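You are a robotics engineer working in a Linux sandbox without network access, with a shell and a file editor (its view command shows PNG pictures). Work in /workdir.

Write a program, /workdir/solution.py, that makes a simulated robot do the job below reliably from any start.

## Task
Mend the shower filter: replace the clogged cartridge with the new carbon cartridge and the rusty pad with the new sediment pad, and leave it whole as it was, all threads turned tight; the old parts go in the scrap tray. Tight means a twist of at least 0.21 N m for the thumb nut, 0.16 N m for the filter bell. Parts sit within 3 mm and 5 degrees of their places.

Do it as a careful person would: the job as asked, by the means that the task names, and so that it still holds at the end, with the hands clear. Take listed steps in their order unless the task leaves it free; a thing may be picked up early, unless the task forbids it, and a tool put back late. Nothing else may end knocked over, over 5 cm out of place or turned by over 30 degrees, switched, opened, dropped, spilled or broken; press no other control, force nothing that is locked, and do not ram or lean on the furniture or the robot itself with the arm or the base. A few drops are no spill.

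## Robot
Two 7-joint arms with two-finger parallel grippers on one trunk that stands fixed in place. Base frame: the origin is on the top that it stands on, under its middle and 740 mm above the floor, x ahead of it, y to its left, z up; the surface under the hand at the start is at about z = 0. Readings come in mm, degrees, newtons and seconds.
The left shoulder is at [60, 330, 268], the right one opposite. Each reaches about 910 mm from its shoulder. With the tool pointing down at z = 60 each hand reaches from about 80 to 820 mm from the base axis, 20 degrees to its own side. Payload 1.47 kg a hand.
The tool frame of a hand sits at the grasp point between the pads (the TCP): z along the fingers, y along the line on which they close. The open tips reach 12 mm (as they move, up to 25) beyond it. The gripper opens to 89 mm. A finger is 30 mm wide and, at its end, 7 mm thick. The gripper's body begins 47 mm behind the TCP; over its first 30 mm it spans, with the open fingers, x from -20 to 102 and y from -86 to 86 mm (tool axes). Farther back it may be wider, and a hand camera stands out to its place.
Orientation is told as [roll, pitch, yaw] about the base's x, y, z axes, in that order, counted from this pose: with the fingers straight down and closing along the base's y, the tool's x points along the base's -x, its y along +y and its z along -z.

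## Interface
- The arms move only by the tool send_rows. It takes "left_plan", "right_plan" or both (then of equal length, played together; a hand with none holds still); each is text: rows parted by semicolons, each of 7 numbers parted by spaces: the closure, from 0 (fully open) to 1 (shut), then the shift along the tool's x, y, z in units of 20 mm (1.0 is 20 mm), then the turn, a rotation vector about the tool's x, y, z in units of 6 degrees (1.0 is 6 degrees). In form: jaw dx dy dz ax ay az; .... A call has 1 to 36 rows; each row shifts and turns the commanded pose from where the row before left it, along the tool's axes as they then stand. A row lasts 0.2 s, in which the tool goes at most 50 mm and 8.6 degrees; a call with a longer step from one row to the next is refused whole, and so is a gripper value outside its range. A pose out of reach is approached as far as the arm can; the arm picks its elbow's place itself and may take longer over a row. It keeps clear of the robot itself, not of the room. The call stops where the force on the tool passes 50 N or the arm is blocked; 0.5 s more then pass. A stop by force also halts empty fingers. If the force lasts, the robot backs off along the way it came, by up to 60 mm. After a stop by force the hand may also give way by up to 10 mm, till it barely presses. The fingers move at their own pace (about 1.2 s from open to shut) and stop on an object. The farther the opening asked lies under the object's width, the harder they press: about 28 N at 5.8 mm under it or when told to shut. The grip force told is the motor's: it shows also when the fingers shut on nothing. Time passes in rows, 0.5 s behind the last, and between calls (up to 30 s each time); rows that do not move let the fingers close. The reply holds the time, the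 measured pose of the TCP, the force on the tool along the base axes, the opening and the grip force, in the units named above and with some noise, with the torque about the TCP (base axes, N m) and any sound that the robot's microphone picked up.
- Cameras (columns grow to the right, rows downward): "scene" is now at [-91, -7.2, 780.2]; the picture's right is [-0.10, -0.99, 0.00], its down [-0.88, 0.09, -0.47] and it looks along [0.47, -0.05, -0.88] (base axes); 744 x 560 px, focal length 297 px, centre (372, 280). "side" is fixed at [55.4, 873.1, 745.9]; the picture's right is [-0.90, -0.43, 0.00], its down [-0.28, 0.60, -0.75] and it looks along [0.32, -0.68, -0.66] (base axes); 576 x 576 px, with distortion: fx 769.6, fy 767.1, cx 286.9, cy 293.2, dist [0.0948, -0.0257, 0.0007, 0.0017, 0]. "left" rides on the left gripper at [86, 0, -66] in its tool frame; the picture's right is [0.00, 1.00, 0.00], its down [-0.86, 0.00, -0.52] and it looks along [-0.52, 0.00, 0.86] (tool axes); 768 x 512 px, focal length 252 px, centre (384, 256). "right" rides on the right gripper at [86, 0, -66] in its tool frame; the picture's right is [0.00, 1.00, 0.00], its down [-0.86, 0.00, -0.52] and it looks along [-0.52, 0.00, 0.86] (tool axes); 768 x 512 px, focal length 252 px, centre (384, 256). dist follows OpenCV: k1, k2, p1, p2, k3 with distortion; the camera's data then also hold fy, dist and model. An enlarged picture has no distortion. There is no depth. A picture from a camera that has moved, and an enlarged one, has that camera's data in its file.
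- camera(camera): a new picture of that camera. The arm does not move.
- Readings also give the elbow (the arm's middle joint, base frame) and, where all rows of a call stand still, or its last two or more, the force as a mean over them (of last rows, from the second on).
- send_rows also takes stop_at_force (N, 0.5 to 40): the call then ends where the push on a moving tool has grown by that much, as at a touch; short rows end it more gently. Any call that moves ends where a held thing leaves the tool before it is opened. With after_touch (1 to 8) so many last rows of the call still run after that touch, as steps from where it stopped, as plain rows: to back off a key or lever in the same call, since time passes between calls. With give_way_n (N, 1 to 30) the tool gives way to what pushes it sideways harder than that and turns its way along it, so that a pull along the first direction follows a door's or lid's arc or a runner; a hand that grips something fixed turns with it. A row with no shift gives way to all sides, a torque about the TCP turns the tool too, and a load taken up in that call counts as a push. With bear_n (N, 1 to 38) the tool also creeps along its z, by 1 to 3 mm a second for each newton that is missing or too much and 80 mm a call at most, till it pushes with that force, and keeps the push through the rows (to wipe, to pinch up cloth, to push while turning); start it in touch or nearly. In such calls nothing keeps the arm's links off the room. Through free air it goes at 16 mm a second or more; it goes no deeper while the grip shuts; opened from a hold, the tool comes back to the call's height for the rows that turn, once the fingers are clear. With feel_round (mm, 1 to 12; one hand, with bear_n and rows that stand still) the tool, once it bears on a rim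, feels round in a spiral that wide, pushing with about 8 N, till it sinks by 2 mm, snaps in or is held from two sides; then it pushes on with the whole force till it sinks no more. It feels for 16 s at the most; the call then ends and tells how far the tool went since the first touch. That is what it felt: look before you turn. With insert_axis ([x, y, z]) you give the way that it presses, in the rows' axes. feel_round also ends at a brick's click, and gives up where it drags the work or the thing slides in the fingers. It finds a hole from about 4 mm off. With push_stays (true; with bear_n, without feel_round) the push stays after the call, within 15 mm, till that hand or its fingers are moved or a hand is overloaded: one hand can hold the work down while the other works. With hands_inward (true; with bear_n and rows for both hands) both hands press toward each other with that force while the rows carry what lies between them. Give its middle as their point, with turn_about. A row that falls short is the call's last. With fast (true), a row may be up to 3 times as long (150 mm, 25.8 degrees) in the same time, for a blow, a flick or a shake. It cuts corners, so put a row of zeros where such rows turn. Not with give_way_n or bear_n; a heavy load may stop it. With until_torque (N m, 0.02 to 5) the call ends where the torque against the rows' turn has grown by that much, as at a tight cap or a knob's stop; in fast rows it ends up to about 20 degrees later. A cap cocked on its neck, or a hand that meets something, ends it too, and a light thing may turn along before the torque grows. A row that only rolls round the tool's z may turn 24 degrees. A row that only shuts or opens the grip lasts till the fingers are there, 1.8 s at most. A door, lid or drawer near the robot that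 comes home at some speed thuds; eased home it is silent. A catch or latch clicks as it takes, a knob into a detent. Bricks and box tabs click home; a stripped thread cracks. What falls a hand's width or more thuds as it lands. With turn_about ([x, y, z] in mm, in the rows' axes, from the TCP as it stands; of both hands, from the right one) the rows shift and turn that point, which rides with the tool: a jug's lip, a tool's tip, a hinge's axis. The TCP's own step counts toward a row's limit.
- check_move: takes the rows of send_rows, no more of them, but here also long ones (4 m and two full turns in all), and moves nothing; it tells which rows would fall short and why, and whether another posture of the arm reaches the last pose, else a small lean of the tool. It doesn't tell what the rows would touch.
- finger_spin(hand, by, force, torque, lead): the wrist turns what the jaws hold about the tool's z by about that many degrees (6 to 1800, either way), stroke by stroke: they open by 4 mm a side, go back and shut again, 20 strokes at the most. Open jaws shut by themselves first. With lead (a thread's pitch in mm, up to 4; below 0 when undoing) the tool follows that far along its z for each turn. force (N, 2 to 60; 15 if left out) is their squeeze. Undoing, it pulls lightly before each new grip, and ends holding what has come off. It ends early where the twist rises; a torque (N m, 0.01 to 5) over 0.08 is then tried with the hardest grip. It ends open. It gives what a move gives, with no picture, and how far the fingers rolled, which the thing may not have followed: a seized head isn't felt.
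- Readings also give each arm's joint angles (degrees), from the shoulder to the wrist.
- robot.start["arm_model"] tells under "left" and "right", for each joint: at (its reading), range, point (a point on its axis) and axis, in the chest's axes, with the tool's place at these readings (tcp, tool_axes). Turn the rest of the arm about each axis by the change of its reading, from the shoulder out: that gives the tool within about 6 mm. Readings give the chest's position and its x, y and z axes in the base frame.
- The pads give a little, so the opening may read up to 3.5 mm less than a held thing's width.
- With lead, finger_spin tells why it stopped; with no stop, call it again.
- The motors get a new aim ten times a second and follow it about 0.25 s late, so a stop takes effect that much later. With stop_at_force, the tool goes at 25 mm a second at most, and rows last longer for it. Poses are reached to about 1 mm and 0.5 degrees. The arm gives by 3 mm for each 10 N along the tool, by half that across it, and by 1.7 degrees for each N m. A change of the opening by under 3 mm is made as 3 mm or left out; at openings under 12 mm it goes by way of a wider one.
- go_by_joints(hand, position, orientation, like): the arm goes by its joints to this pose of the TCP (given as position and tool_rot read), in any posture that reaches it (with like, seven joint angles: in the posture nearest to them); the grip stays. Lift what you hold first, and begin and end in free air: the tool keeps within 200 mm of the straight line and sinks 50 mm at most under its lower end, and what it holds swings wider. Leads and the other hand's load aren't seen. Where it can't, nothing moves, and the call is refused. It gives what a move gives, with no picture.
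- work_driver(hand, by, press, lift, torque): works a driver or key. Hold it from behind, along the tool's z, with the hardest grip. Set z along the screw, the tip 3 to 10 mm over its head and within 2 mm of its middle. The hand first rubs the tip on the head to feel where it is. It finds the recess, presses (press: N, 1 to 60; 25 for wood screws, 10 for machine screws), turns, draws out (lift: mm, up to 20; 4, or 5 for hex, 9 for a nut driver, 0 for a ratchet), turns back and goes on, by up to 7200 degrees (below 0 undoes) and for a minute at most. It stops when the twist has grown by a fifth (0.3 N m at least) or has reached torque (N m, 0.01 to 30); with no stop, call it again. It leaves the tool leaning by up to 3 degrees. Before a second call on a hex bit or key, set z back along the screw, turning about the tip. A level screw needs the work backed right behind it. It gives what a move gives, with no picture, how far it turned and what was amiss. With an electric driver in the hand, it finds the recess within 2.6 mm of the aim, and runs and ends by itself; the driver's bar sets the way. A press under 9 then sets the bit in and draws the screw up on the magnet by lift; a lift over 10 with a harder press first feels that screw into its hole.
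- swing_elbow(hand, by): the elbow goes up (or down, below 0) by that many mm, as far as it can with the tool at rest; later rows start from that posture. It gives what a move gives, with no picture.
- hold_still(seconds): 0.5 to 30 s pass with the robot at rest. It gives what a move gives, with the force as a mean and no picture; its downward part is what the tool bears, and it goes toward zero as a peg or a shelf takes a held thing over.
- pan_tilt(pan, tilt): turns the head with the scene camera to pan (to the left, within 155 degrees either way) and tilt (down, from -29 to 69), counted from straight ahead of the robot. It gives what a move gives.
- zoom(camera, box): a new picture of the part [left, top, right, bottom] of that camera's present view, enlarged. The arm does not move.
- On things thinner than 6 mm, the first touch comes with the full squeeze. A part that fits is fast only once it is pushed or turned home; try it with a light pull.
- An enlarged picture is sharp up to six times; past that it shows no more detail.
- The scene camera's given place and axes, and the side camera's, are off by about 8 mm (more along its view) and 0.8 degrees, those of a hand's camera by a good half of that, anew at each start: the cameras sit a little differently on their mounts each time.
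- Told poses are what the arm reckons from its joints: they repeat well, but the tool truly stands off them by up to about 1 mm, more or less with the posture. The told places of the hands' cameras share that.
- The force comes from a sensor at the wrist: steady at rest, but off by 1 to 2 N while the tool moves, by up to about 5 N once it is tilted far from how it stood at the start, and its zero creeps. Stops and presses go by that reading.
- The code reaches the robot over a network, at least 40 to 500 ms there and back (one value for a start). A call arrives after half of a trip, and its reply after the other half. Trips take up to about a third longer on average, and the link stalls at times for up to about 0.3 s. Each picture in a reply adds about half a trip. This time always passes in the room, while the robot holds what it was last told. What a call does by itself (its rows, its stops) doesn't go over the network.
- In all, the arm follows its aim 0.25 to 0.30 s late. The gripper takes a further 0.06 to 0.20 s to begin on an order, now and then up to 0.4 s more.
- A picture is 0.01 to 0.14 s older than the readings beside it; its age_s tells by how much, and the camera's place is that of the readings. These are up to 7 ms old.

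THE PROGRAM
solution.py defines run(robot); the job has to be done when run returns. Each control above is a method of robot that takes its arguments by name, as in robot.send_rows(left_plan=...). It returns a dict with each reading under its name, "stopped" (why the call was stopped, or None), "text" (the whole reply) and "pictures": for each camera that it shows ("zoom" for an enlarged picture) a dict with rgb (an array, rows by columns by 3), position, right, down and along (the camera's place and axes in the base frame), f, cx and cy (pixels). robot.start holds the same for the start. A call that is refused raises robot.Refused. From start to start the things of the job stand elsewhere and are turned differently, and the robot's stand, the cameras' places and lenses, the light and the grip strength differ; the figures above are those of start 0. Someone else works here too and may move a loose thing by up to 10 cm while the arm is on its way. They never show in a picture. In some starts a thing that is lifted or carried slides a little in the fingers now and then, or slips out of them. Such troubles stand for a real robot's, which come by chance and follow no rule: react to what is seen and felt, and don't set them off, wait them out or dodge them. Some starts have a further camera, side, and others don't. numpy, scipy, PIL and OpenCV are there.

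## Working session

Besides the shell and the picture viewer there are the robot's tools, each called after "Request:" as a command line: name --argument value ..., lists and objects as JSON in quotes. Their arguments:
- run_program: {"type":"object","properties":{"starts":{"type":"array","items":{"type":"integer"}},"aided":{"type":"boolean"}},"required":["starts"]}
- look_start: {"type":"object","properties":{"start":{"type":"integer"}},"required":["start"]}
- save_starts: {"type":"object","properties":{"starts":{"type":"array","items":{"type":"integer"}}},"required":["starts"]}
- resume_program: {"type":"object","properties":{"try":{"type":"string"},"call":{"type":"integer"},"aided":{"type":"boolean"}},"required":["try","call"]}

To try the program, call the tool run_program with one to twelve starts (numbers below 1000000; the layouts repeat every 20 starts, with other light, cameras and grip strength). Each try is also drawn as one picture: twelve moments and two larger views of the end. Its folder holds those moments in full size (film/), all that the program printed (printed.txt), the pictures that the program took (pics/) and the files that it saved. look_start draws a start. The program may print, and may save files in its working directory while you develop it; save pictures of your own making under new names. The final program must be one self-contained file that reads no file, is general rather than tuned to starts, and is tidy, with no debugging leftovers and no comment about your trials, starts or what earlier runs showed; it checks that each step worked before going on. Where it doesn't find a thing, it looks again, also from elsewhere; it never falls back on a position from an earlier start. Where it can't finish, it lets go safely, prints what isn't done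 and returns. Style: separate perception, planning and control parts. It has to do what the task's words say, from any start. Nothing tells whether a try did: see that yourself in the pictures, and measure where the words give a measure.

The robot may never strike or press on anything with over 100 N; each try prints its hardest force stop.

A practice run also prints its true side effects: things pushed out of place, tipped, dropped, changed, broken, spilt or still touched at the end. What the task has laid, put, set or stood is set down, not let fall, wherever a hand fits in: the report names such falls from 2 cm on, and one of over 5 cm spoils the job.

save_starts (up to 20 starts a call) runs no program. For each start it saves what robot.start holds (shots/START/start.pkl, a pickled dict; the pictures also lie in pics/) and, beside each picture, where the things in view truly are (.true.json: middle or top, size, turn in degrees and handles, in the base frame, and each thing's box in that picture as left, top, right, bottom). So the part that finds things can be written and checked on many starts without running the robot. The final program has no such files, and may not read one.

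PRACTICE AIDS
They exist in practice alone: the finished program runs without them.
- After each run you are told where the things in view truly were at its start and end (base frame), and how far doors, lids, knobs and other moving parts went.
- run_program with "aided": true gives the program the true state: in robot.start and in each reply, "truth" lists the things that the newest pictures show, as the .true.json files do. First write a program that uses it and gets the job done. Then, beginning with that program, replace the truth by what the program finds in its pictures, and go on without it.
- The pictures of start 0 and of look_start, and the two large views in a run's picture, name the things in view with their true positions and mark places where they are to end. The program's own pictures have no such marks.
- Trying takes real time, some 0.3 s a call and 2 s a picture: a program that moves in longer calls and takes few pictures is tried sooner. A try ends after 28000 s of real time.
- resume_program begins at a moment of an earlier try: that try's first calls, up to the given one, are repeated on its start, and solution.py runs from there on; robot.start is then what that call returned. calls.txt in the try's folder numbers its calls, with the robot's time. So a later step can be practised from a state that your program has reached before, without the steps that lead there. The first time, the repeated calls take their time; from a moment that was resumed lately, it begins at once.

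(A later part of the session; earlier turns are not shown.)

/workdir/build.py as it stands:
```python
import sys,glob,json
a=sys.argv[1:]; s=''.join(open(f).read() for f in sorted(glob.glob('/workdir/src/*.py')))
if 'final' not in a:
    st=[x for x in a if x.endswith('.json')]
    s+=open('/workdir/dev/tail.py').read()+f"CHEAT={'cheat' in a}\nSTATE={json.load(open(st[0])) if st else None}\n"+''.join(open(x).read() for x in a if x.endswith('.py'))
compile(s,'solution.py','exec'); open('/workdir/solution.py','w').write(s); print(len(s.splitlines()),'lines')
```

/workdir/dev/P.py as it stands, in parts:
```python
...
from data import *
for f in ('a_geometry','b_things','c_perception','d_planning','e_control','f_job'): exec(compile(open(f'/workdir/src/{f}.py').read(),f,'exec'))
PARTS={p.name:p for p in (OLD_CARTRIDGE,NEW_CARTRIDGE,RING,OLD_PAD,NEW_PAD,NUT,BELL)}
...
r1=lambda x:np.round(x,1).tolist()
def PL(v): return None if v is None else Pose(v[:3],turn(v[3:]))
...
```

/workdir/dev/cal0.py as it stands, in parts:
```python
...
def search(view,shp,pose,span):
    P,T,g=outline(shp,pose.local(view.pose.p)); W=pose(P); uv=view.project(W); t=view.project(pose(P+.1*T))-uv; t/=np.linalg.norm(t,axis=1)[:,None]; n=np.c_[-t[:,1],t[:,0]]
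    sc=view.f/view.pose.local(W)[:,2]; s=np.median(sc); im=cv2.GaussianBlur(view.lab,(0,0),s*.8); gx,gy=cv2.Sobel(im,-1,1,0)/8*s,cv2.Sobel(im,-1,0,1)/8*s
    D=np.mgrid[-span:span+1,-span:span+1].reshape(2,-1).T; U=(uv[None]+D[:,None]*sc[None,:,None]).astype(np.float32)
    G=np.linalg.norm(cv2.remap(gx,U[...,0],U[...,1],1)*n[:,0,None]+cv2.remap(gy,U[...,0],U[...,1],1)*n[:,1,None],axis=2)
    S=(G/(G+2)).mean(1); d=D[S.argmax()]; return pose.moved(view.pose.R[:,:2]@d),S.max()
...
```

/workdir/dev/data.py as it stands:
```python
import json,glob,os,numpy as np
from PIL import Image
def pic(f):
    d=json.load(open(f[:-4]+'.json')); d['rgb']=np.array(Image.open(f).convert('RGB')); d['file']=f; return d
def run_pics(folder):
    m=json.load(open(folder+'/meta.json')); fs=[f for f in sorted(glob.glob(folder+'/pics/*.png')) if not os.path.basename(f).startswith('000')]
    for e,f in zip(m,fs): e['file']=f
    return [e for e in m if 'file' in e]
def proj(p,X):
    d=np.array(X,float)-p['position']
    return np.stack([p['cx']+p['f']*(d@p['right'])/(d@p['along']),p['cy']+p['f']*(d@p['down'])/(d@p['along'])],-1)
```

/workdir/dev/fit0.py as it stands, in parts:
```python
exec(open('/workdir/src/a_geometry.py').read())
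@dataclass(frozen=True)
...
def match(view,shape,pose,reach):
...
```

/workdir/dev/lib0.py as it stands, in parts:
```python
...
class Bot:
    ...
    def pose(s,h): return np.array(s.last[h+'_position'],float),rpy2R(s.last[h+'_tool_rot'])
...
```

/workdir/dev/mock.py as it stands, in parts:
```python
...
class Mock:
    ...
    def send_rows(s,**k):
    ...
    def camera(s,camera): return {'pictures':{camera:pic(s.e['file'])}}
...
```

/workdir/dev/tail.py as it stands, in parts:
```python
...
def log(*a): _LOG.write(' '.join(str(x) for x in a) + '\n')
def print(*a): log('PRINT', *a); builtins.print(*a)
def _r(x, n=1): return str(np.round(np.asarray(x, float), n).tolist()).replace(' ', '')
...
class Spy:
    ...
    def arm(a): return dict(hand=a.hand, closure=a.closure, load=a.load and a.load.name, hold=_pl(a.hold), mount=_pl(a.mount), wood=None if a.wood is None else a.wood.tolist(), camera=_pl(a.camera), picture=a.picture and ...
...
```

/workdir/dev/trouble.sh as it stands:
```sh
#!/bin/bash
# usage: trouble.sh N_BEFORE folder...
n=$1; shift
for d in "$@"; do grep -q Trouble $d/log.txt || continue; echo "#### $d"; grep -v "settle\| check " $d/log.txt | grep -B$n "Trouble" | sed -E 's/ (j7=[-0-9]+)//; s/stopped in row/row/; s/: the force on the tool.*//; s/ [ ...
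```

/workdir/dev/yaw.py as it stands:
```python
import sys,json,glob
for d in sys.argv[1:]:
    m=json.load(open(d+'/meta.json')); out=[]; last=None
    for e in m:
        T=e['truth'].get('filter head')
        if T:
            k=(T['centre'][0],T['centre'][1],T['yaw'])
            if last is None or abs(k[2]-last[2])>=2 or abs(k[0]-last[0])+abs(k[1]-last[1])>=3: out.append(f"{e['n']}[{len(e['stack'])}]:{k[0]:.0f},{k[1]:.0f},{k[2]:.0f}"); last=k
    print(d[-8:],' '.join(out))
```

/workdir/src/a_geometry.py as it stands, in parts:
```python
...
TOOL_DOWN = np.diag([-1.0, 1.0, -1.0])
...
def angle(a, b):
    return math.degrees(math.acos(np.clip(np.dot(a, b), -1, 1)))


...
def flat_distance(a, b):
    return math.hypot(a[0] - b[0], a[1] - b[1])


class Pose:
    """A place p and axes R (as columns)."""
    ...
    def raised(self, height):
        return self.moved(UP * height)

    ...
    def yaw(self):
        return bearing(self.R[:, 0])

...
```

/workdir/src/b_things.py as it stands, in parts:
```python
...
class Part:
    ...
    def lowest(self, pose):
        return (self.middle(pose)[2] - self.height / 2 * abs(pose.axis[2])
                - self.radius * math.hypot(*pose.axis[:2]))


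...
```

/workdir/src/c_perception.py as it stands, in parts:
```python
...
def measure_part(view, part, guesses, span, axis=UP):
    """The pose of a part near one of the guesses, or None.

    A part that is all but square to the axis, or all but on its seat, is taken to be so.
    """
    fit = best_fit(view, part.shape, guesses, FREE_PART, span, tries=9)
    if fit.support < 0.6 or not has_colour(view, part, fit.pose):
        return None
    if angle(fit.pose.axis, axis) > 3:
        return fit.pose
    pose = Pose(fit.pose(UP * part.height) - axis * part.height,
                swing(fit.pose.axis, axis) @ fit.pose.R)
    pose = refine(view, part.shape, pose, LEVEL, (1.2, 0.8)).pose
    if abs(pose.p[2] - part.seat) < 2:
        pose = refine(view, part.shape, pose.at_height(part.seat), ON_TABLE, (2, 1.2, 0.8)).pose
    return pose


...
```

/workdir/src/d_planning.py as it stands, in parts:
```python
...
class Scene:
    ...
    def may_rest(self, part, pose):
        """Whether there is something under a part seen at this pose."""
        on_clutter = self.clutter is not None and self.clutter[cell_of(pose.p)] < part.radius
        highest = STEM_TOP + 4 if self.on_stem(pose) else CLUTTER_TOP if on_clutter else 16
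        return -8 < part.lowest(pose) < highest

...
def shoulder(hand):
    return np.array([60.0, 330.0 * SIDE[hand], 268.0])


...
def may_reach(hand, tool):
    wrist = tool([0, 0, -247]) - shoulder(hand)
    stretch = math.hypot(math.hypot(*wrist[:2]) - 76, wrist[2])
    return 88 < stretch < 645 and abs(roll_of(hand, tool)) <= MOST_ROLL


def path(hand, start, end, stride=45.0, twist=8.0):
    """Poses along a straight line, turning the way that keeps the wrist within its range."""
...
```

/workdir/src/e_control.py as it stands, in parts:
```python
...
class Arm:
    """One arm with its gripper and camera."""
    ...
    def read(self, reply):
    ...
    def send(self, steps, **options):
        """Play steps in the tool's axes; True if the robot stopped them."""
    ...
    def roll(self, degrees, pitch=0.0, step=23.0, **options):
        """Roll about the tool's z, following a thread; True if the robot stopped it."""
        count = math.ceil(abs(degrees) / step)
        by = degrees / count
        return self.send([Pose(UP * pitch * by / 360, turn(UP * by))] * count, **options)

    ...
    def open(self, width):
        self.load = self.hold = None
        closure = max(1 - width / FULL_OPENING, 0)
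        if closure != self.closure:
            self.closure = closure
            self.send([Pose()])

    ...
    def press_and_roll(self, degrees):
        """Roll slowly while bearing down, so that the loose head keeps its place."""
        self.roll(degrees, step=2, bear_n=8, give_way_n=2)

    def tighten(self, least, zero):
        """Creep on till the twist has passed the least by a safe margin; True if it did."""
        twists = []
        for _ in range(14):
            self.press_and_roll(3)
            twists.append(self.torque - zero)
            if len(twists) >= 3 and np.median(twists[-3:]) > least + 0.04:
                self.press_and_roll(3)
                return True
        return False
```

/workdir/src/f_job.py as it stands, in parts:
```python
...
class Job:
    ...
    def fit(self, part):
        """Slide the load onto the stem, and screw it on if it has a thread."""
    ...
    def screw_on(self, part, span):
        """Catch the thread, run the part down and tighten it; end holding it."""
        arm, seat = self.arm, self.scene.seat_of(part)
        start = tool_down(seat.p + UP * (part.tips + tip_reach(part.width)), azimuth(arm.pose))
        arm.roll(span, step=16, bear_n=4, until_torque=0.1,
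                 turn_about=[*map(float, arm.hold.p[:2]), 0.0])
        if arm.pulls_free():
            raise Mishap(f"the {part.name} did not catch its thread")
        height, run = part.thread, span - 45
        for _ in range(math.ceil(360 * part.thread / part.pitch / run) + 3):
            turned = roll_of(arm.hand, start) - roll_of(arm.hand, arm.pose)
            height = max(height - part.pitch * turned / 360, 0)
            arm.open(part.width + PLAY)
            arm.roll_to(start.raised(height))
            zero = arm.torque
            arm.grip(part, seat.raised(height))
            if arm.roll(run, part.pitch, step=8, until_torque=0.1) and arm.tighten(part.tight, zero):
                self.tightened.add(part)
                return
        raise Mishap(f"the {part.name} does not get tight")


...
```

```bash
cd /workdir && F='s/ (j7=[-0-9]+)//; s/stopped in row/row/; s/: the force on the tool.*//; s/ [0-9.]+s$//'; awk '($1+0>=675 && $1+0<=745) || (/^   |PRINT|====/ && last>=675 && last<=745) {print} $1+0>0{last=$1}' runs/014_start113/log.txt | grep -v "settle\| check \|zoom\|survey" | sed -E "$F" | cut -c1-160; sed -n '/^41[0-9] /p' runs/014_start113/log.txt | cut -c1-260
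```

```text
677 fetch/feel_to t=892.4 l p=[349.5,-219.6,140.9] r=[0.0,0.0,119.0] F=[0.5,0.5,-0.2] Tz=0.01 w=49.9  
679 fetch/grip t=894.8 l p=[349.6,-220.5,140.2] r=[-0.1,0.1,119.2] F=[0.2,0.2,0.3] Tz=0.01 w=33.6  
680 fetch/rise/move t=896.4 l p=[349.7,-221.3,293.1] r=[-0.1,0.0,119.2] F=[0.4,0.3,-0.9] Tz=0.01 w=33.6  
682 fit/carry/travel/move t=899.1 l p=[121.5,115.2,290.5] r=[-0.1,0.1,100.1] F=[0.6,0.0,-0.8] Tz=0.01 w=33.6  
   HEAD ok sup 0.81 p [133.0,67.3,-0.2] top [133.0,67.3,127.8] yaw 96.0 tilt 0.03 err [1.0,0.3,-0.2] Ttilt 0 Tyaw -84.0
   PART filter bell ok sup 0.88 foot [121.8,115.0,152.4] freez 152.3 freetilt 0.8 tilt 0.1 col [-0.09,0.12,-0.35] err [-0.3,0.1,-1.1] Ttilt 0 Tyaw 72.0
687 fit/move t=902.8 l p=[133.2,66.7,291.9] r=[-0.2,0.1,100.0] F=[0.6,0.2,-0.9] Tz=0.02 w=33.6  
690 fit/roll_to/roll t=905.0 l p=[132.8,66.9,292.8] r=[-0.1,-0.2,-120.1] F=[0.4,0.1,-1.2] Tz=0.01 w=33.6  
694 fit/move t=908.9 l p=[132.5,67.5,276.5] r=[0.3,0.1,-120.0] F=[0.4,0.0,-1.1] Tz=0.02 w=33.6  
698 fit/lower/feel_to t=916.2 l p=[133.5,67.8,190.1] r=[0.1,0.3,-120.0] F=[0.5,0.6,-0.8] Tz=0.02 w=33.6  
699 fit/lower/feel_to t=917.6 l p=[133.5,67.5,187.2] r=[-0.1,0.5,-120.0] F=[0.5,0.4,0.2] Tz=0.02 w=33.6 STOP row 5 (left hand)
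PRINT Trouble: the filter bell caught on its way down.
700 recover/get_clear/feel_to t=922.4 l p=[133.7,68.0,292.8] r=[-0.2,0.5,-120.0] F=[0.6,0.1,-1.1] Tz=0.01 w=33.6  
   FINDHEAD ok sup 0.95 p [133.5,65.7,-1.8] yaw 96.0 err [1.5,-1.3,-1.8] Ttilt 0 Tyaw -84.0
   TRAY ok sup 1.00 p [190.7,-124.7,0.0] yaw 75.1 err [1.7,-0.7,0.0] Ttilt 0 Tyaw -105.0
   PART rusty pad ok sup 1.00 foot [182.5,-160.9,3.3] freez 3.0 freetilt 0.4 tilt 0.0 col [0.25,-0.32,-0.11] err [2.5,-0.9,-0.7] Ttilt 0 Tyaw -86.0
   PART clogged cartridge ok sup 0.88 foot [204.6,-102.6,1.6] freez 1.6 freetilt 15.0 tilt 15.0 col [0.01,-0.08,-0.14] err [4.6,-6.6,-3.1] Ttilt 0 Tyaw -126.0
==== filter bell -> on the filter (call 710)
712 fit/carry/travel/move t=937.6 l p=[141.8,113.1,292.5] r=[-0.2,0.0,80.3] F=[0.7,0.1,-0.7] Tz=0.01 w=33.6  
   HEAD ok sup 0.82 p [133.2,66.7,-0.3] top [133.2,66.7,127.7] yaw 96.1 tilt 0.01 err [1.2,-0.3,-0.3] Ttilt 0 Tyaw -84.0
   PART filter bell ok sup 0.87 foot [142.8,113.4,151.2] freez 151.1 freetilt 1.0 tilt 0.1 col [-0.09,0.11,-0.37] err [0.7,0.3,-0.3] Ttilt 0 Tyaw 48.0
718 fit/move t=942.6 l p=[132.4,66.6,292.8] r=[0.1,0.4,80.1] F=[0.4,0.2,-1.1] Tz=0.01 w=33.6  
721 fit/roll_to/roll t=944.8 l p=[132.4,67.1,293.3] r=[0.3,-0.1,-119.9] F=[0.9,0.1,-1.1] Tz=0.01 w=33.6  
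724 fit/move t=947.6 l p=[134.1,67.0,277.8] r=[-0.1,0.2,-119.6] F=[0.7,0.1,-0.9] Tz=0.01 w=33.6  
728 fit/lower/feel_to t=954.9 l p=[133.0,67.2,190.7] r=[-0.4,-0.1,-119.5] F=[0.7,0.3,-0.8] Tz=0.02 w=33.6  
729 fit/lower/feel_to t=956.8 l p=[132.6,66.2,184.5] r=[-0.4,0.0,-119.5] F=[0.4,-0.3,0.5] Tz=0.0 w=33.6 STOP row 6 (left hand)
730 fit/screw_on/roll t=962.0 l p=[132.2,66.3,182.4] r=[-0.4,0.0,-29.8] F=[0.4,0.7,0.5] Tz=0.0 w=33.6  
731 fit/screw_on/pulls_free t=963.3 l p=[132.2,66.4,182.4] r=[-0.4,0.0,-29.4] F=[1.3,0.8,-0.3] Tz=0.01 w=33.6 STOP row 4 (left hand)
732 fit/screw_on/open t=964.5 l p=[132.1,66.2,182.4] r=[0.3,0.0,-29.4] F=[0.6,0.1,0.1] Tz=0.01 w=50.8  
733 fit/screw_on/roll_to/roll t=967.6 l p=[132.2,66.7,182.2] r=[-0.2,-0.1,-119.6] F=[0.6,0.1,0.3] Tz=0.02 w=50.8  
737 fit/screw_on/grip t=971.9 l p=[132.8,66.9,182.6] r=[0.1,0.2,-119.3] F=[-1.3,1.0,0.5] Tz=0.0 w=33.6  
738 fit/screw_on/roll t=979.5 l p=[132.7,66.2,181.1] r=[-0.1,0.2,15.5] F=[-4.5,1.6,5.9] Tz=0.05 w=33.6  
739 fit/screw_on/open t=981.5 l p=[131.9,66.3,180.7] r=[-0.1,-0.1,15.3] F=[0.8,0.0,0.3] Tz=0.01 w=50.8  
740 fit/screw_on/roll_to/roll t=984.2 l p=[133.6,66.7,178.9] r=[0.2,0.0,-119.2] F=[0.7,0.2,0.1] Tz=0.01 w=50.8  
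743 fit/screw_on/grip t=988.2 l p=[133.1,67.1,180.6] r=[-0.2,0.0,-119.5] F=[-0.1,1.2,1.0] Tz=0.01 w=33.6  
744 fit/screw_on/roll t=996.2 l p=[133.0,67.6,178.8] r=[-0.1,0.2,15.0] F=[-2.7,3.9,6.1] Tz=0.02 w=33.6  
745 fit/screw_on/open t=998.3 l p=[132.6,68.0,178.6] r=[-0.3,0.1,14.8] F=[0.8,0.0,0.3] Tz=0.01 w=50.8  
411 fetch/settle t=551.3 l p=[130.9,183.9,74.6] r=[-11.3,2.4,138.5] F=[0.4,0.2,-0.2] Tz=0.01 j7=80 w=66.7  
412 fetch/settle t=552.4 l p=[130.5,184.8,75.6] r=[-11.1,2.8,138.4] F=[0.5,0.1,-0.1] Tz=0.02 j7=80 w=66.7  
413 fetch/settle t=553.4 l p=[131.1,183.6,74.5] r=[-10.9,2.1,139.0] F=[0.3,0.1,-0.1] Tz=0.02 j7=80 w=66.7  
414 fetch/feel_to t=556.0 l p=[136.2,188.1,32.3] r=[-11.2,2.6,138.5] F=[0.3,0.1,-0.3] Tz=0.02 j7=82 w=66.7  
415 fetch/settle t=556.8 l p=[136.1,188.2,32.3] r=[-11.2,2.6,138.5] F=[0.2,0.1,-0.3] Tz=0.02 j7=82 w=66.7  [('left hand out of reach, approached as far as the arm can', 'row 1 (row 1: joint 4 at its end (1 is at the shoulder); short by 5.0 mm and 0.0')]
416 recover/get_clear/feel_to t=563.5 l p=[135.2,188.2,181.9] r=[-11.2,2.6,138.5] F=[0.6,-0.1,-0.5] Tz=0.01 j7=90 w=66.7  
417 recover/swap_arms/rise/move t=565.3 l p=[135.1,188.6,400.7] r=[-11.1,2.6,138.5] F=[0.4,0.0,-0.3] Tz=0.02 j7=88 w=66.7  
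418 recover/swap_arms/go_by_joints t=568.2 l p=[300.6,99.7,400.1] r=[0.0,-0.2,135.9] F=[0.5,0.1,-0.1] Tz=0.01 j7=-1 w=66.7  
419 recover/swap_arms/go_by_joints t=570.7 l p=[250.2,599.2,439.5] r=[0.1,-0.2,-150.0] F=[0.4,-0.2,0.1] Tz=0.01 j7=18 w=66.7  
```

```bash
cd /workdir && cat > dev/slides.py <<'E'
exec(open('/workdir/dev/P.py').read())
for pat in sys.argv[1:]:
  for d in sorted(glob.glob(pat)):
    out=[]
    for e in run_pics(d):
        for c in e.get('calls',[]):
            if c['fn']=='part' and 'look_at_load' in e['tag']:
                g,o=PL(c['guess']),PL(c['out'])
                if o is None: out.append(f"{e['n']} {c['part']} NONE"); continue
                dp=o.p-g.p; a=angle(o.axis,g.axis)
                if abs(dp[2])>2 or math.hypot(*dp[:2])>2.5 or a>2: out.append(f"{e['n']} {c['part'][-9:]} d{r1(dp)} a{a:.0f}")
    print(d[-12:],'; '.join(out))
E
python dev/slides.py 'runs/01[34]_start*'; python - <<'E'
exec(open('/workdir/dev/P.py').read())
t=Pose([136.1,188.2,32.3],Rotation.from_euler('xyz',[-11.2,2.6,138.5],degrees=True).as_matrix()@TOOL_DOWN)
w=t([0,0,-247])-shoulder('left'); print(w,math.hypot(math.hypot(*w[:2])-76,w[2]))
E
```

```text
013_start100 272 eral ring d[-0.6, 1.6, -6.0] a0
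013_start101 265 eral ring d[0.6, 1.8, -2.5] a0
013_start102 
013_start103 
013_start104 
013_start107 
014_start105 
014_start106 
014_start108 374 eral ring d[-0.1, 1.1, -1.2] a4
014_start109 
014_start110 
014_start111 
014_start112 
014_start113 358 cartridge d[-0.1, 1.1, -5.6] a0
014_start114 
014_start115 
014_start116 
014_start117 
[  36.07824456 -170.44877941    6.34649663] 98.4300320781732
```

```bash
cd /workdir && cat > dev/t_reach.py <<'E'
exec(open('/workdir/dev/P.py').read())
L=[]
for f in glob.glob('runs/01[2-9]_start*/log.txt')+glob.glob('runs/02*_start*/log.txt'):
    for l in open(f):
        m=re.search(r' ([lr]) p=(\[.*?\]) r=(\[.*?\])',l)
        if m:
            t=Pose(eval(m[2]),Rotation.from_euler('xyz',eval(m[3]),degrees=True).as_matrix()@TOOL_DOWN); w=t([0,0,-247])-shoulder({'l':'left','r':'right'}[m[1]])
            L.append((round(math.hypot(math.hypot(*w[:2])-76,w[2]),1),round(math.hypot(*w[:2])),round(w[2]),f[-16:-8],'out of reach' in l))
L.sort(); seen=set()
for x in L[:150]:
    k=(x[3],x[1]//8,x[2]//15,x[4])
    if k not in seen: seen.add(k); print(x)
print(L[-3:])
E
python dev/t_reach.py | head -30; python dev/yaw.py runs/014_start*; grep -c "Trouble" runs/014_start*/log.txt | tr '\n' ' '; grep -A12 "Trouble" runs/014_start106/log.txt | grep "PART thumb"; grep "PART thumb" runs/014_start106/log.txt | cut -c1-150
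```

```text
(98.4, 174, 6, 'start113', True)
(98.5, 174, 6, 'start113', False)
(100.5, 176, 3, 'start113', False)
(101.8, 178, 4, 'start103', False)
(102.2, 177, 12, 'start114', False)
(105.0, 181, 4, 'start117', False)
(109.0, 183, 19, 'start117', False)
(109.6, 184, 19, 'start117', False)
(111.2, 175, 50, 'start113', False)
(112.0, 188, 4, 'start113', False)
(112.6, 187, 18, 'start112', False)
(113.3, 178, 49, 'start113', False)
(113.3, 178, 50, 'start103', False)
(114.2, 178, 51, 'start114', False)
(115.7, 181, 49, 'start117', False)
(117.3, 190, 27, 'start104', False)
(117.7, 189, 33, 'start104', False)
(120.4, 186, 49, 'start113', False)
(123.2, 183, 60, 'start117', False)
(123.4, 196, 30, 'start109', False)
(124.2, 198, 21, 'start102', False)
(124.4, 197, 30, 'start110', False)
(124.9, 185, 60, 'start117', False)
(124.9, 198, 26, 'start116', False)
(126.2, 200, 26, 'start116', False)
(127.7, 186, 64, 'start112', False)
(128.5, 202, 23, 'start105', False)
(128.7, 202, 25, 'start103', False)
(130.0, 205, 12, 'start101', False)
(133.1, 192, 65, 'start112', False)
start105 11[5]:251,65,-115 199[3]:251,66,-112 464[3]:251,66,-126
start106 11[5]:227,20,-76 190[3]:226,21,-79 529[3]:225,20,-87
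start108 11[5]:180,-46,-126 104[4]:180,-45,-122 518[3]:179,-44,-131 581[5]:181,-45,-135
start109 11[5]:230,128,-101 107[4]:229,128,-97 196[3]:229,127,-87 498[3]:229,127,-96 565[5]:229,126,-98
start110 11[5]:165,-15,-65 109[4]:165,-15,-62 195[3]:164,-15,-60 484[3]:161,-14,-78 552[5]:161,-15,-80
start111 11[5]:179,179,-116 109[4]:176,180,-115 207[3]:177,181,-104 497[3]:179,181,-109 563[5]:177,181,-123
start112 8[5]:161,-35,-76 190[3]:162,-35,-73 581[5]:163,-35,-76
start113 8[5]:131,68,-86 203[3]:131,67,-83 766[5]:133,67,-87
start114 8[5]:238,82,-83 190[3]:239,81,-76 551[5]:239,81,-79
start115 11[5]:178,-25,-101 203[3]:180,-24,-102 477[3]:181,-21,-105 543[5]:182,-21,-107
start116 9[5]:229,85,-68 191[3]:228,84,-65 479[3]:230,84,-76
start117 11[5]:178,7,-116 199[3]:180,9,-121 549[5]:180,8,-123
runs/014_start105/log.txt:1 runs/014_start106/log.txt:1 runs/014_start108/log.txt:1 runs/014_start109/log.txt:0 runs/014_start110/log.txt:0 runs/014_start111/log.txt:0 runs/014_start112/log.txt:1 runs/014_start113/log.txt:4 runs/014_start114/log.txt:0 runs/014_start115/log.txt:0 runs/014_start116/log.txt:0 runs/014_start117/log.txt:0    PART thumb nut ok sup 1.00 foot [226.6,19.8,116.0] freez 116.6 freetilt 0.3 tilt 0.0 col [-0.08,0.15,-0.18] err [-0.4,-0.2,0.0] Ttilt 0 Tyaw -76.0 
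   PART thumb nut ok sup 0.91 foot [130.3,-61.8,152.5] freez 152.2 freetilt 1.1 tilt 0.1 col [-0.08,0.15,-1.01] err [-0.7,0.2,-0.5] Ttilt 0 Tyaw 58.0 
   PART thumb nut ok sup 1.00 foot [130.4,-60.0,0.1] freez 0.1 freetilt 0.2 tilt 0.0 col [-0.09,0.15,-0.41] err [0.4,0.0,0.1] Ttilt 0 Tyaw 58.0 0.5s
   PART thumb nut NONE sup 0.01 foot [119.0,-68.1,0.1] freez 0.1 freetilt 14.0 tilt 14.0 col [0.06,-0.12,-0.63] err [-12.7,-8.2,-0.1] Ttilt 0 Tyaw 58.
   PART thumb nut NONE sup 0.00 foot [137.0,-60.3,0.5] freez 0.5 freetilt 14.0 tilt 14.0 col [-0.0,0.0,0.02] err [7.7,-87.2,0.3] Ttilt 0 Tyaw 58.0 0.5
   PART thumb nut ok sup 0.90 foot [129.4,28.8,-8.9] freez -8.9 freetilt 5.4 tilt 5.4 col [-0.09,0.16,0.13] err [-1.2,1.3,-9.0] Ttilt 0 Tyaw 58.0 0.4s
   PART thumb nut NONE sup 0.40 foot [258.6,-18.4,2.4] freez 2.4 freetilt 7.7 tilt 7.7 col [-0.08,0.15,0.01] err [126.8,-45.0,2.3] Ttilt 0 Tyaw 58.0 0
   PART thumb nut NONE sup 0.31 foot [211.0,-26.1,9.8] freez 9.8 freetilt 16.4 tilt 16.4 col [-0.08,0.16,0.25] err [78.0,-52.8,9.5] Ttilt 0 Tyaw 58.0 
   PART thumb nut NONE sup 0.38 foot [228.3,68.9,3.5] freez 3.5 freetilt 15.1 tilt 15.1 col [-0.07,0.09,0.17] err [98.8,42.9,3.2] Ttilt 0 Tyaw 58.0 0.
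   PART thumb nut NONE sup 0.38 foot [206.7,17.6,133.1] freez 133.1 freetilt 12.3 tilt 12.3 col [-0.08,0.14,0.31] err [76.7,-8.2,132.9] Ttilt 0 Tyaw 5
   PART thumb nut NONE sup 0.36 foot [208.6,10.4,118.5] freez 118.5 freetilt 9.1 tilt 9.1 col [-0.08,0.13,0.27] err [78.4,-15.9,118.4] Ttilt 0 Tyaw 58
   PART thumb nut ok sup 0.95 foot [130.1,26.7,-1.2] freez 0.3 freetilt 0.6 tilt 0.0 col [-0.09,0.16,-0.15] err [-0.9,-0.3,-1.2] Ttilt 0 Tyaw 58.0 0.4
   PART thumb nut ok sup 0.98 foot [130.4,27.1,0.0] freez -0.1 freetilt 0.3 tilt 0.0 col [-0.08,0.12,-0.73] err [-0.6,0.1,0.0] Ttilt 0 Tyaw 58.0 0.4s
   PART thumb nut ok sup 0.96 foot [225.3,50.9,152.9] freez 152.7 freetilt 0.7 tilt 0.1 col [-0.08,0.12,-1.15] err [-0.7,-1.1,-0.1] Ttilt 0 Tyaw 177.0
   PART thumb nut ok sup 0.94 foot [225.3,20.2,116.0] freez 115.9 freetilt 1.7 tilt 0.0 col [-0.09,0.16,-0.36] err [0.3,0.2,-0.0] Ttilt 0 Tyaw -37.0 0
```

```bash
cd /workdir && cat > dev/tight.py <<'E'
import sys,re,glob
for d in sys.argv[1:]:
    out=[];cur=[]
    for l in open(d+'/log.txt'):
        m=re.match(r'(\d+) (\S+) t=.* Tz=(\S+) .*w=(\S+)',l)
        if not m: continue
        if 'tighten' in m[2]: cur.append(m[3]); n=m[1]
        elif cur: out.append(f"@{n} w{float(m[4]):.0f} "+' '.join(cur).replace('0.','.')); cur=[]
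    print(d[-8:],' | '.join(out))
E
python dev/tight.py runs/014_start*; ls runs/014_start1{10,15}/state*; cat dev/e9.py | head -30
```

```text
start105 @460 w46 .12 .16 .13 .16 .29 .35 .4 | @547 w50 .18 .22 .25 .28 .32
start106 @508 w46 .02 .03 .02 .02 .03 .04 .02 .05 .06 .06 .08 .06 .07 .08 | @525 w46 .11 .16 .14 .13 -.02 .0 .1 .23 .28 .26 .33 | @592 w51 .15 .19 .21 .25
start108 @514 w46 .09 .12 .16 .14 .18 .26 .27 .4 | @577 w50 .12 .16 .18 .21 .25
start109 @494 w46 .09 .13 -.02 .0 .07 .34 .39 .47 | @561 w50 .16 .19 .22 .26
start110 @480 w46 .1 .15 .19 .24 .29 .33 .38 | @548 w50 .17 .2 .23 .27 .3
start111 @493 w46 .11 .04 .06 .06 .06 .08 .11 .15 .18 .14 .29 .33 .33 | @559 w51 .17 .21 .22 .27
start112 @507 w46 .16 .2 .25 .3 .35 | @577 w50 .15 .19 .22 .25
start113 @662 w46 .12 .12 .2 .24 .2 .35 .39 .4 | @762 w51 .21 .24 .27 .31
start114 @483 w46 .13 .16 .09 .03 .01 .37 .45 .47 | @547 w50 .19 .22 .26 .3 .33
start115 @473 w46 -.23 .01 .05 .26 .31 .37 | @539 w51 .17 .2 .24 .26 .3
start116 @475 w46 .09 .15 .15 .24 .27 .32 .4 | @542 w51 .16 .19 .23 .26 .29
start117 @479 w46 .13 .13 .2 .19 .2 .35 .41 .42 | @545 w51 .17 .2 .24 .27 .3
runs/014_start110/state_115.json
runs/014_start110/state_201.json
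runs/014_start110/state_226.json
runs/014_start110/state_257.json
runs/014_start110/state_288.json
runs/014_start110/state_322.json
runs/014_start110/state_352.json
runs/014_start110/state_384.json
runs/014_start110/state_484.json
runs/014_start110/state_54.json
runs/014_start115/state_119.json
runs/014_start115/state_209.json
runs/014_start115/state_240.json
runs/014_start115/state_265.json
runs/014_start115/state_288.json
runs/014_start115/state_314.json
runs/014_start115/state_342.json
runs/014_start115/state_380.json
runs/014_start115/state_477.json
runs/014_start115/state_58.json
import re,json
def run(robot):
    b=Bot(robot); meta=[]
    def note(tag,h):
        meta.append(dict(tag=tag,hand=h,p=b.last[h+'_position'],r=b.last[h+'_tool_rot'],w=b.last[h+'_grip_width'],truth=dict(b.truth))); json.dump(meta,open('meta.json','w'))
    def cam(tag,h): v=b.cam(h); note(tag,h); return v
    def zoom(tag,h,box): v=b.zoom(h,box); note(tag,h); return v
    def near(tag,h,X,half):
        p,R=b.pose(h); o=p+R@[86,0,-66]; d=R.T@(np.array(X)-o); a=np.array([-0.5167,0,0.8561]); dn=np.array([-0.8561,0,-0.5167])
        u,v=384+252*d[1]/(d@a),256+252*(d@dn)/(d@a); s=252*half/(d@a)
        zoom(tag,h,[max(0,u-1.5*s),max(0,v-s),min(768,u+1.5*s),min(512,v+s)])
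    def joints(h,p,az,like):
        try: b.call('go_by_joints',h,hand=h,position=list(p),orientation=[0,0,wrap(az-180)],like=like); print('   joints',b.last[h+'_joint angles'])
        except robot.Refused as e: print('REFUSED',e)
    def park(h): joints(h,[250,SG[h]*600,440],SG[h]*30,[40,-55,-42,101,-39,120,20])
    def ok(h,X,rel,lean):
        g=radial(h,X); p,R=b.pose(h); a0=az_now(b,h); rows=[]
        Rg=Raz(g+rel)@Rot.from_euler('y',lean,degrees=True).as_matrix(); X=np.array(X,float); up=X-Rg[:,2]*110
        mid=(p+up)/2; mid[2]=300
        for q,Rq in ((mid,Raz((a0+g+rel)/2)),(up,Rg),(X,Rg)):
            rows.append([0.22,*(R.T@(q-p)/20),*(np.degrees(Rot.from_matrix(R.T@Rq).as_rotvec())/6)]); p,R=q,Rq
        t=robot.check_move(**{h+'_plan':b.txt(rows)}).get(h+' hand would fall short','')
        if not t: return '.'
        k='o' if 'other arm' in t else 'b' if 'body' in t else 'j' if 'joint' in t else 's' if 'stretched' in t else 'x'
        return k.upper() if re.match(r'row [\d, ]*3',t) else k
    for h in ('left','right'):
        p=b.pose(h)[0]; go(b,h,[p[0],p[1],420])
    for h,o in (('left','right'),('right','left')):
        if h=='right': joints(o,[300,100,420],-44,[44,-20,0,108,0,91,0])
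        park(o); joints(h,[220,0,400],SG[h]*-180,[60,-20,0,112,0,110,-120])
```

```bash
cd /workdir && cat > solution.py <<'E'
def run(robot):
    def rows(t,**k): return robot.send_rows(left_plan=t,**k)
    w=robot.start['left_grip_width']; j=1-(w+17)/89
    z=rows(f"{j:.3f} 0 0 0 0 0 0")['left_ft_torque'][2]
    rows("1 0 0 0 0 0 0"); out=[]
    r=rows("1 0 0 0 0 0 0;1 0 0 0 0 0 0",bear_n=8,give_way_n=2); a0=r['left_tool_rot'][2]
    for k in range(26):
        r=rows("1 0 0 0 0 0 -0.2;1 0 0 0 0 0 -0.2",bear_n=8,give_way_n=2)
        out.append(f"{(r['left_tool_rot'][2]-a0+180)%360-180:.0f}:{r['left_ft_torque'][2]-z:.2f}")
    print(w,' '.join(out))
E
grep -n "^47[2-4] " runs/014_start115/calls.txt | cut -c1-120
```

```text
472:472 710.1 s send_rows
473:473 711.2 s send_rows
474:474 712.8 s send_rows
```

Request:
resume_program --try "014_start115" --call 473

```text
start 115: the program ran to its end; ended at 742 s after 29 calls; force stops 0; side effects: sf nut is still touched; picture: runs/015_start115/film.png
truly, at the start (base frame, mm): filter head middle [178.0, -25.0, 64.0], turned -101.0 degrees; new carbon cartridge middle [263.0, 129.0, 29.0], turned -102.0 degrees; mineral ring middle [178.0, -25.0, 96.0], turned -101.0 degrees; new sediment pad middle [347.0, 93.0, 12.0], turned 82.0 degrees; filter bell middle [178.0, -25.0, 102.0], turned -101.0 degrees; clogged cartridge middle [178.0, -25.0, 67.0], turned -101.0 degrees; rusty pad middle [178.0, -25.0, 110.0], turned -101.0 degrees; scrap top [284.0, -193.0, 4.0], turned -85.0 degrees; yellow t-shirt middle [470.0, -146.0, 28.0], its own corners (two of the hem, then the upper outer ends) [[407.0, -128.0, 2.0], [436.0, -215.0, 2.0], [466.0, -242.0, 1.0], [426.0, -64.0, 1.0]], the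 middle of its top edge [570.0, -167.0, 2.0], 20% lying open; shower filter leaflet middle [497.0, 274.0, 133.0], turned -87.0 degrees; scrap tray middle [284.0, -193.0, 15.0], turned -85.0 degrees; spares board middle [292.0, 158.0, 4.0], turned -88.0 degrees; folded blue t-shirt middle [467.0, -475.0, 31.0], turned -89.0 degrees; folded blue t-shirt middle [477.0, -470.0, 10.0], turned -91.0 degrees; iron heat dial middle [820.0, -175.0, 218.0], turned to 0.0 degrees (shut 0.0, open 270.0); iron middle [820.0, -190.0, 215.0], turned 90.0 degrees
truly, at the end (base frame, mm): filter head middle [181.0, -22.0, 64.0], turned -102.0 degrees; new carbon cartridge middle [181.0, -22.0, 67.0], turned -120.0 degrees; mineral ring middle [181.0, -21.0, 96.0], turned -85.0 degrees; new sediment pad middle [181.0, -21.0, 110.0], turned 166.0 degrees; thumb nut middle [181.0, -22.0, 123.0], turned 176.0 degrees; filter bell middle [120.0, 180.0, 66.0], turned 57.0 degrees; clogged cartridge middle [281.0, -159.0, 25.0], turned -103.0 degrees; rusty pad middle [286.0, -229.0, 10.0], turned -123.0 degrees; scrap top [284.0, -193.0, 4.0], turned -85.0 degrees; scrap tray middle [284.0, -193.0, 15.0], turned -85.0 degrees; spares board middle [292.0, 158.0, 4.0], turned -88.0 degrees; yellow t-shirt middle [470.0, -146.0, 28.0], its own corners (two of the hem, then the upper outer ends) [[407.0, -128.0, 2.0], [436.0, -215.0, 2.0], [466.0, -242.0, 1.0], [426.0, -64.0, 1.0]], the middle of its top edge [570.0, -167.0, 2.0], 20% lying open; shower filter leaflet middle [497.0, 274.0, 133.0], turned -87.0 degrees
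truly, parts that move: iron heat dial turns from 0 (shut) to 270 (open) degrees: 0 at the start, 0 to 0 on the way, 0 at the end
27.7 1:-0.31 3:-0.21 6:-0.22 9:-0.19 11:-0.10 14:-0.11 16:-0.11 18:-0.10 20:-0.23 23:-0.21 26:-0.14 28:-0.06 30:-0.11 33:-0.04 35:-0.09 38:-0.08 40:-0.07 42:-0.03 45:-0.03 48:0.03 50:0.01 52:-0.03 54:-0.03 57:-0.02 59:0.03 62:-0.01
```

```bash
cd /workdir && cat > solution.py <<'E'
import numpy as np
def run(robot):
    def rows(t,**k): return robot.send_rows(left_plan=t,**k)
    def truth():
        T={t['name']:t for t in robot.camera(camera='left')['truth']}
        return T.get('thumb nut',{}).get('yaw',np.nan),T.get('filter head',{}).get('yaw',np.nan),T.get('new sediment pad',{}).get('yaw',np.nan)
    w=robot.start['left_grip_width']; j=1-(w+17)/89
    print('held',robot.start['left_tool_rot'][2],truth())
    z=rows(f"{j:.3f} 0 0 0 0 0 0")['left_ft_torque'][2]; print('open',truth())
    r=rows("1 0 0 0 0 0 0"); print('shut',r['left_ft_torque'][2]-z,truth())
    r=rows("1 0 0 0 0 0 0;1 0 0 0 0 0 0",bear_n=8,give_way_n=2); a0=r['left_tool_rot'][2]
    for way,count in ((-1,18),(1,34)):
        out=[]
        for k in range(count):
            r=rows(f"1 0 0 0 0 0 {way*.3};1 0 0 0 0 0 {way*.3}",bear_n=12,give_way_n=2); n,h,p=truth()
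            out.append(f"{(r['left_tool_rot'][2]-a0+180)%360-180:.0f}/{(n-h)%360:.0f}/{h:.0f}/{(p-h)%360:.0f}:{r['left_ft_torque'][2]-z:.2f}")
            s=[str(v) for a,v in r.items() if 'sound' in a or 'heard' in a]
            if s: out.append(s[0][:60])
        print(way,' '.join(out))
E
```

```text
(no output)
```

Request:
resume_program --try "014_start115" --call 473 --aided true

```text
start 115: the program ran to its end; ended at 775 s after 110 calls; force stops 0; side effects: sf pad is still touched; sf nut is still touched; picture: runs/016_start115/film.png
truly, at the start (base frame, mm): filter head middle [178.0, -25.0, 64.0], turned -101.0 degrees; new carbon cartridge middle [263.0, 129.0, 29.0], turned -102.0 degrees; mineral ring middle [178.0, -25.0, 96.0], turned -101.0 degrees; new sediment pad middle [347.0, 93.0, 12.0], turned 82.0 degrees; filter bell middle [178.0, -25.0, 102.0], turned -101.0 degrees; clogged cartridge middle [178.0, -25.0, 67.0], turned -101.0 degrees; rusty pad middle [178.0, -25.0, 110.0], turned -101.0 degrees; scrap top [284.0, -193.0, 4.0], turned -85.0 degrees; yellow t-shirt middle [470.0, -146.0, 28.0], its own corners (two of the hem, then the upper outer ends) [[407.0, -128.0, 2.0], [436.0, -215.0, 2.0], [466.0, -242.0, 1.0], [426.0, -64.0, 1.0]], the middle of its top edge [570.0, -167.0, 2.0], 20% lying open; shower filter leaflet middle [497.0, 274.0, 133.0], turned -87.0 degrees; scrap tray middle [284.0, -193.0, 15.0], turned -85.0 degrees; spares board middle [292.0, 158.0, 4.0], turned -88.0 degrees; folded blue t-shirt middle [467.0, -475.0, 31.0], turned -89.0 degrees; folded blue t-shirt middle [477.0, -470.0, 10.0], turned -91.0 degrees; iron heat dial middle [820.0, -175.0, 218.0], turned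 to 0.0 degrees (shut 0.0, open 270.0); iron middle [820.0, -190.0, 215.0], turned 90.0 degrees
truly, at the end (base frame, mm): filter head middle [181.0, -22.0, 64.0], turned -105.0 degrees; new carbon cartridge middle [181.0, -22.0, 67.0], turned -124.0 degrees; mineral ring middle [181.0, -22.0, 96.0], turned -105.0 degrees; new sediment pad middle [181.0, -21.0, 110.0], turned 139.0 degrees; thumb nut middle [181.0, -22.0, 123.0], turned 90.0 degrees; filter bell middle [120.0, 180.0, 66.0], turned 57.0 degrees; clogged cartridge middle [281.0, -159.0, 25.0], turned -103.0 degrees; rusty pad middle [286.0, -229.0, 10.0], turned -123.0 degrees; scrap top [284.0, -193.0, 4.0], turned -85.0 degrees; scrap tray middle [284.0, -193.0, 15.0], turned -85.0 degrees; spares board middle [292.0, 158.0, 4.0], turned -88.0 degrees; yellow t-shirt middle [470.0, -146.0, 28.0], its own corners (two of the hem, then the upper outer ends) [[407.0, -128.0, 2.0], [436.0, -215.0, 2.0], [466.0, -242.0, 1.0], [426.0, -64.0, 1.0]], the middle of its top edge [570.0, -167.0, 2.0], 20% lying open; shower filter leaflet middle [497.0, 274.0, 133.0], turned -87.0 degrees
truly, parts that move: iron heat dial turns from 0 (shut) to 270 (open) degrees: 0 at the start, 0 to 0 on the way, 0 at the end
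held 80.7 (103.0, -105.0, 141.0)
open (103.0, -105.0, 141.0)
shut 0.04 (103.0, -105.0, 141.0)
-1 3/210/-105/246:-0.30 6/214/-105/246:-0.24 10/218/-105/246:-0.17 14/221/-105/246:-0.13 18/225/-105/246:-0.11 21/228/-105/246:-0.04 25/232/-105/246:-0.06 28/235/-105/246:-0.04 32/239/-105/246:-0.04 36/243/-105/246:-0.04 39/246/-105/246:-0.02 43/250/-105/246:-0.02 46/253/-105/246:-0.01 50/257/-105/246:-0.03 53/260/-105/246:0.00 57/264/-105/246:-0.03 61/268/-105/246:-0.03 64/271/-105/246:-0.03
1 61/268/-105/246:0.03 58/265/-105/246:0.02 54/261/-105/246:0.02 50/257/-105/246:0.00 47/254/-105/246:0.03 43/250/-105/246:0.03 40/247/-105/246:0.03 36/243/-105/246:0.04 32/239/-105/246:0.02 28/236/-105/245:0.05 25/232/-105/245:0.08 21/229/-105/245:0.09 18/225/-105/245:0.11 14/222/-105/245:0.14 11/218/-105/245:0.18 7/215/-105/245:0.14 4/212/-105/245:0.31 0/208/-105/245:0.30 -3/205/-105/245:0.47 -7/202/-105/245:0.40 -10/199/-105/245:0.54 -14/197/-105/245:0.71 -17/196/-105/244:0.46 -21/196/-105/244:0.48 -24/196/-105/244:0.42 -28/196/-105/244:0.35 -32/196/-105/244:0.29 -36/196/-105/244:0.26 -39/195/-105/244:0.31 -43/195/-105/244:0.31 -46/194/-105/244:0.27 -50/194/-105/244:0.22 -54/195/-105/244:0.11 -57/195/-105/244:0.29
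```

```bash
cd /workdir
cat > dev/turns.py <<'E'
import sys,re
for d in sys.argv[1:]:
    out=[];tot=0;prev=None;un=0
    for l in open(d+'/log.txt'):
        m=re.match(r'(\d+) (\S+) t=.* p=\[.*,(\S+)\] r=.* j7=(\S+) w=(\S+)',l)
        if not m: continue
        j=int(m[4])
        if m[2].endswith('screw_on/roll'):
            if not tot: z=float(zp)
            tot+=abs(j-prev); last=abs(j-prev)
        if m[2].endswith('unscrew/roll') or m[2].endswith('unscrew/press_and_roll/roll'): un+=abs(j-prev)
        if m[2].endswith('fetch/feel_to') and un: out.append(f'off{un}'); un=0
        if m[2].endswith('release/open') and tot: out.append(f'on{tot}({last}) z{z}-{zp}'); tot=0
        prev=j; zp=m[3]
    print(d[-8:],' '.join(out))
E
python dev/turns.py runs/014_start* runs/013_start10[1-4]
```

```text
start105 off996 off2269 on1994(91) z151.5-146.6 on968(104) z183.7-175.5
start106 off1022 off2329 on2022(6) z151.6-145.3 on994(107) z183.5-175.9
start108 off1326 off2405 on2116(83) z152.0-146.7 on1026(112) z183.6-176.8
start109 off1158 off2114 on1885(83) z151.1-146.3 on915(101) z183.7-176.6
start110 off1287 off2090 on2105(105) z151.2-147.4 on1005(109) z183.0-175.9
start111 off1072 off1986 on1772(82) z154.3-146.9 on854(106) z182.9-175.9
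start112 off1312 off2391 on2099(71) z151.9-147.1 on1031(115) z183.7-176.3
start113 off1158 off2105 on1894(96) z154.3-147.1 on931(104) z184.5-175.7
start114 off1212 off2209 on1911(93) z154.7-145.5 on948(106) z183.1-177.0
start115 off1304 off2375 on2126(136) z155.5-146.0 on998(108) z183.5-176.6
start116 off1200 off2174 on1975(111) z154.4-146.5 on939(102) z183.3-176.0
start117 off1013 off2308 on1983(65) z152.1-147.2 on997(110) z183.4-176.0
start101 off1086 off2011 on1891(159) z155.7-147.1 on857(96) z184.2-176.7
start102 off1279 off2336 on2059(70) z151.4-147.8 on1008(113) z183.5-176.3
start103 off1202 off2179 on1887(74) z151.4-147.2 on945(108) z182.6-176.6
start104 off1290 off2231 on2055(139) z155.1-147.0 on964(106) z184.2-175.7
```

```bash
cd /workdir && cat > dev/ed.py <<'E'
def sub(f,old,new):
    s=open(f).read(); assert s.count(old)==1,(f,old[:60],s.count(old)); open(f,'w').write(s.replace(old,new))
b,c,d,e,f=('/workdir/src/%s.py'%n for n in('b_things','c_perception','d_planning','e_control','f_job'))
a='/workdir/src/a_geometry.py'
E
python - <<'E'
exec(open('/workdir/dev/ed.py').read())
sub(d,'return 88 < stretch < 645','return 104 < stretch < 645')
sub(d,'return -8 < part.lowest(pose) < highest','return -14 < part.lowest(pose) < highest')
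sub(c,'if angle(fit.pose.axis, axis) > 3:','if angle(fit.pose.axis, axis) > (3 if part.height > part.radius * 1.5 else 5):')
sub(e,'''        twists = []
        for _ in range(14):
            self.press_and_roll(3)
            twists.append(self.torque - zero)
            if len(twists) >= 3 and np.median(twists[-3:]) > least + 0.04:
                self.press_and_roll(3)
                return True
        return False
''','''        twists, steps_over = [0.0, 0.0], 0
        for _ in range(18):
            self.press_and_roll(3)
            twists.append(self.torque - zero)
            steps_over += np.median(twists[-3:]) > least
            if steps_over == 4:
                return True
        return False
''')
sub(e,'''Creep on till the twist has passed the least by a safe margin; True if it did.''','''Creep on till the twist has been over the least for some steps; True if it was.''')
sub(f,'''            if arm.roll(run, part.pitch, step=8, until_torque=0.1) and arm.tighten(part.tight, zero):
''','''            step = 10 if height > 0.6 * part.thread else 4
            if arm.roll(run, part.pitch, step, until_torque=0.1) and arm.tighten(part.tight, zero):
''')
E
cat > dev/x_drop.py <<'E'
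# forced slip-outs: once for each step
MODE = 'low'
_done = set()
def _drop(arm, why):
    log('PRINT FORCED DROP', why, arm.load.name, _r(arm.pose.p)); k = {f'{arm.hand}_plan': None}
    for j in (1 - (arm.load.width + 14) / 89, 1.0):
        r = arm.robot.send_rows(**{f'{arm.hand}_plan': f'{j:.3f} 0 0 0 0 0 0'})
    arm.send([Pose()])
def _due(arm):
    key = len(_CTX['job'].to_do)
    if arm.load and key not in _done: _done.add(key); return True
_rise, _feel, _move = Arm.rise, Arm.feel_to, Arm.move
def rise(s, h):
    if MODE == 'low' and _due(s): s.move(s.pose.raised(30)); _drop(s, 'rise')
    return _rise(s, h)
def feel_to(s, end, **k):
    if MODE == 'low' and k.get('force') == 8 and _due(s): _feel(s, s.pose.raised(30), **k); _drop(s, 'stem')
    return _feel(s, end, **k)
def move(s, end):
    if MODE == 'high' and s.load and flat_distance(s.pose.p, end.p) > 70 and _due(s):
        ps = path(s.hand, s.pose, end); _move(s, ps[int(len(ps) * 0.6)]); _drop(s, 'carry')
    return _move(s, end)
Arm.rise, Arm.feel_to, Arm.move = rise, feel_to, move
E
python build.py dev/x_drop.py
```

```text
1635 lines
```

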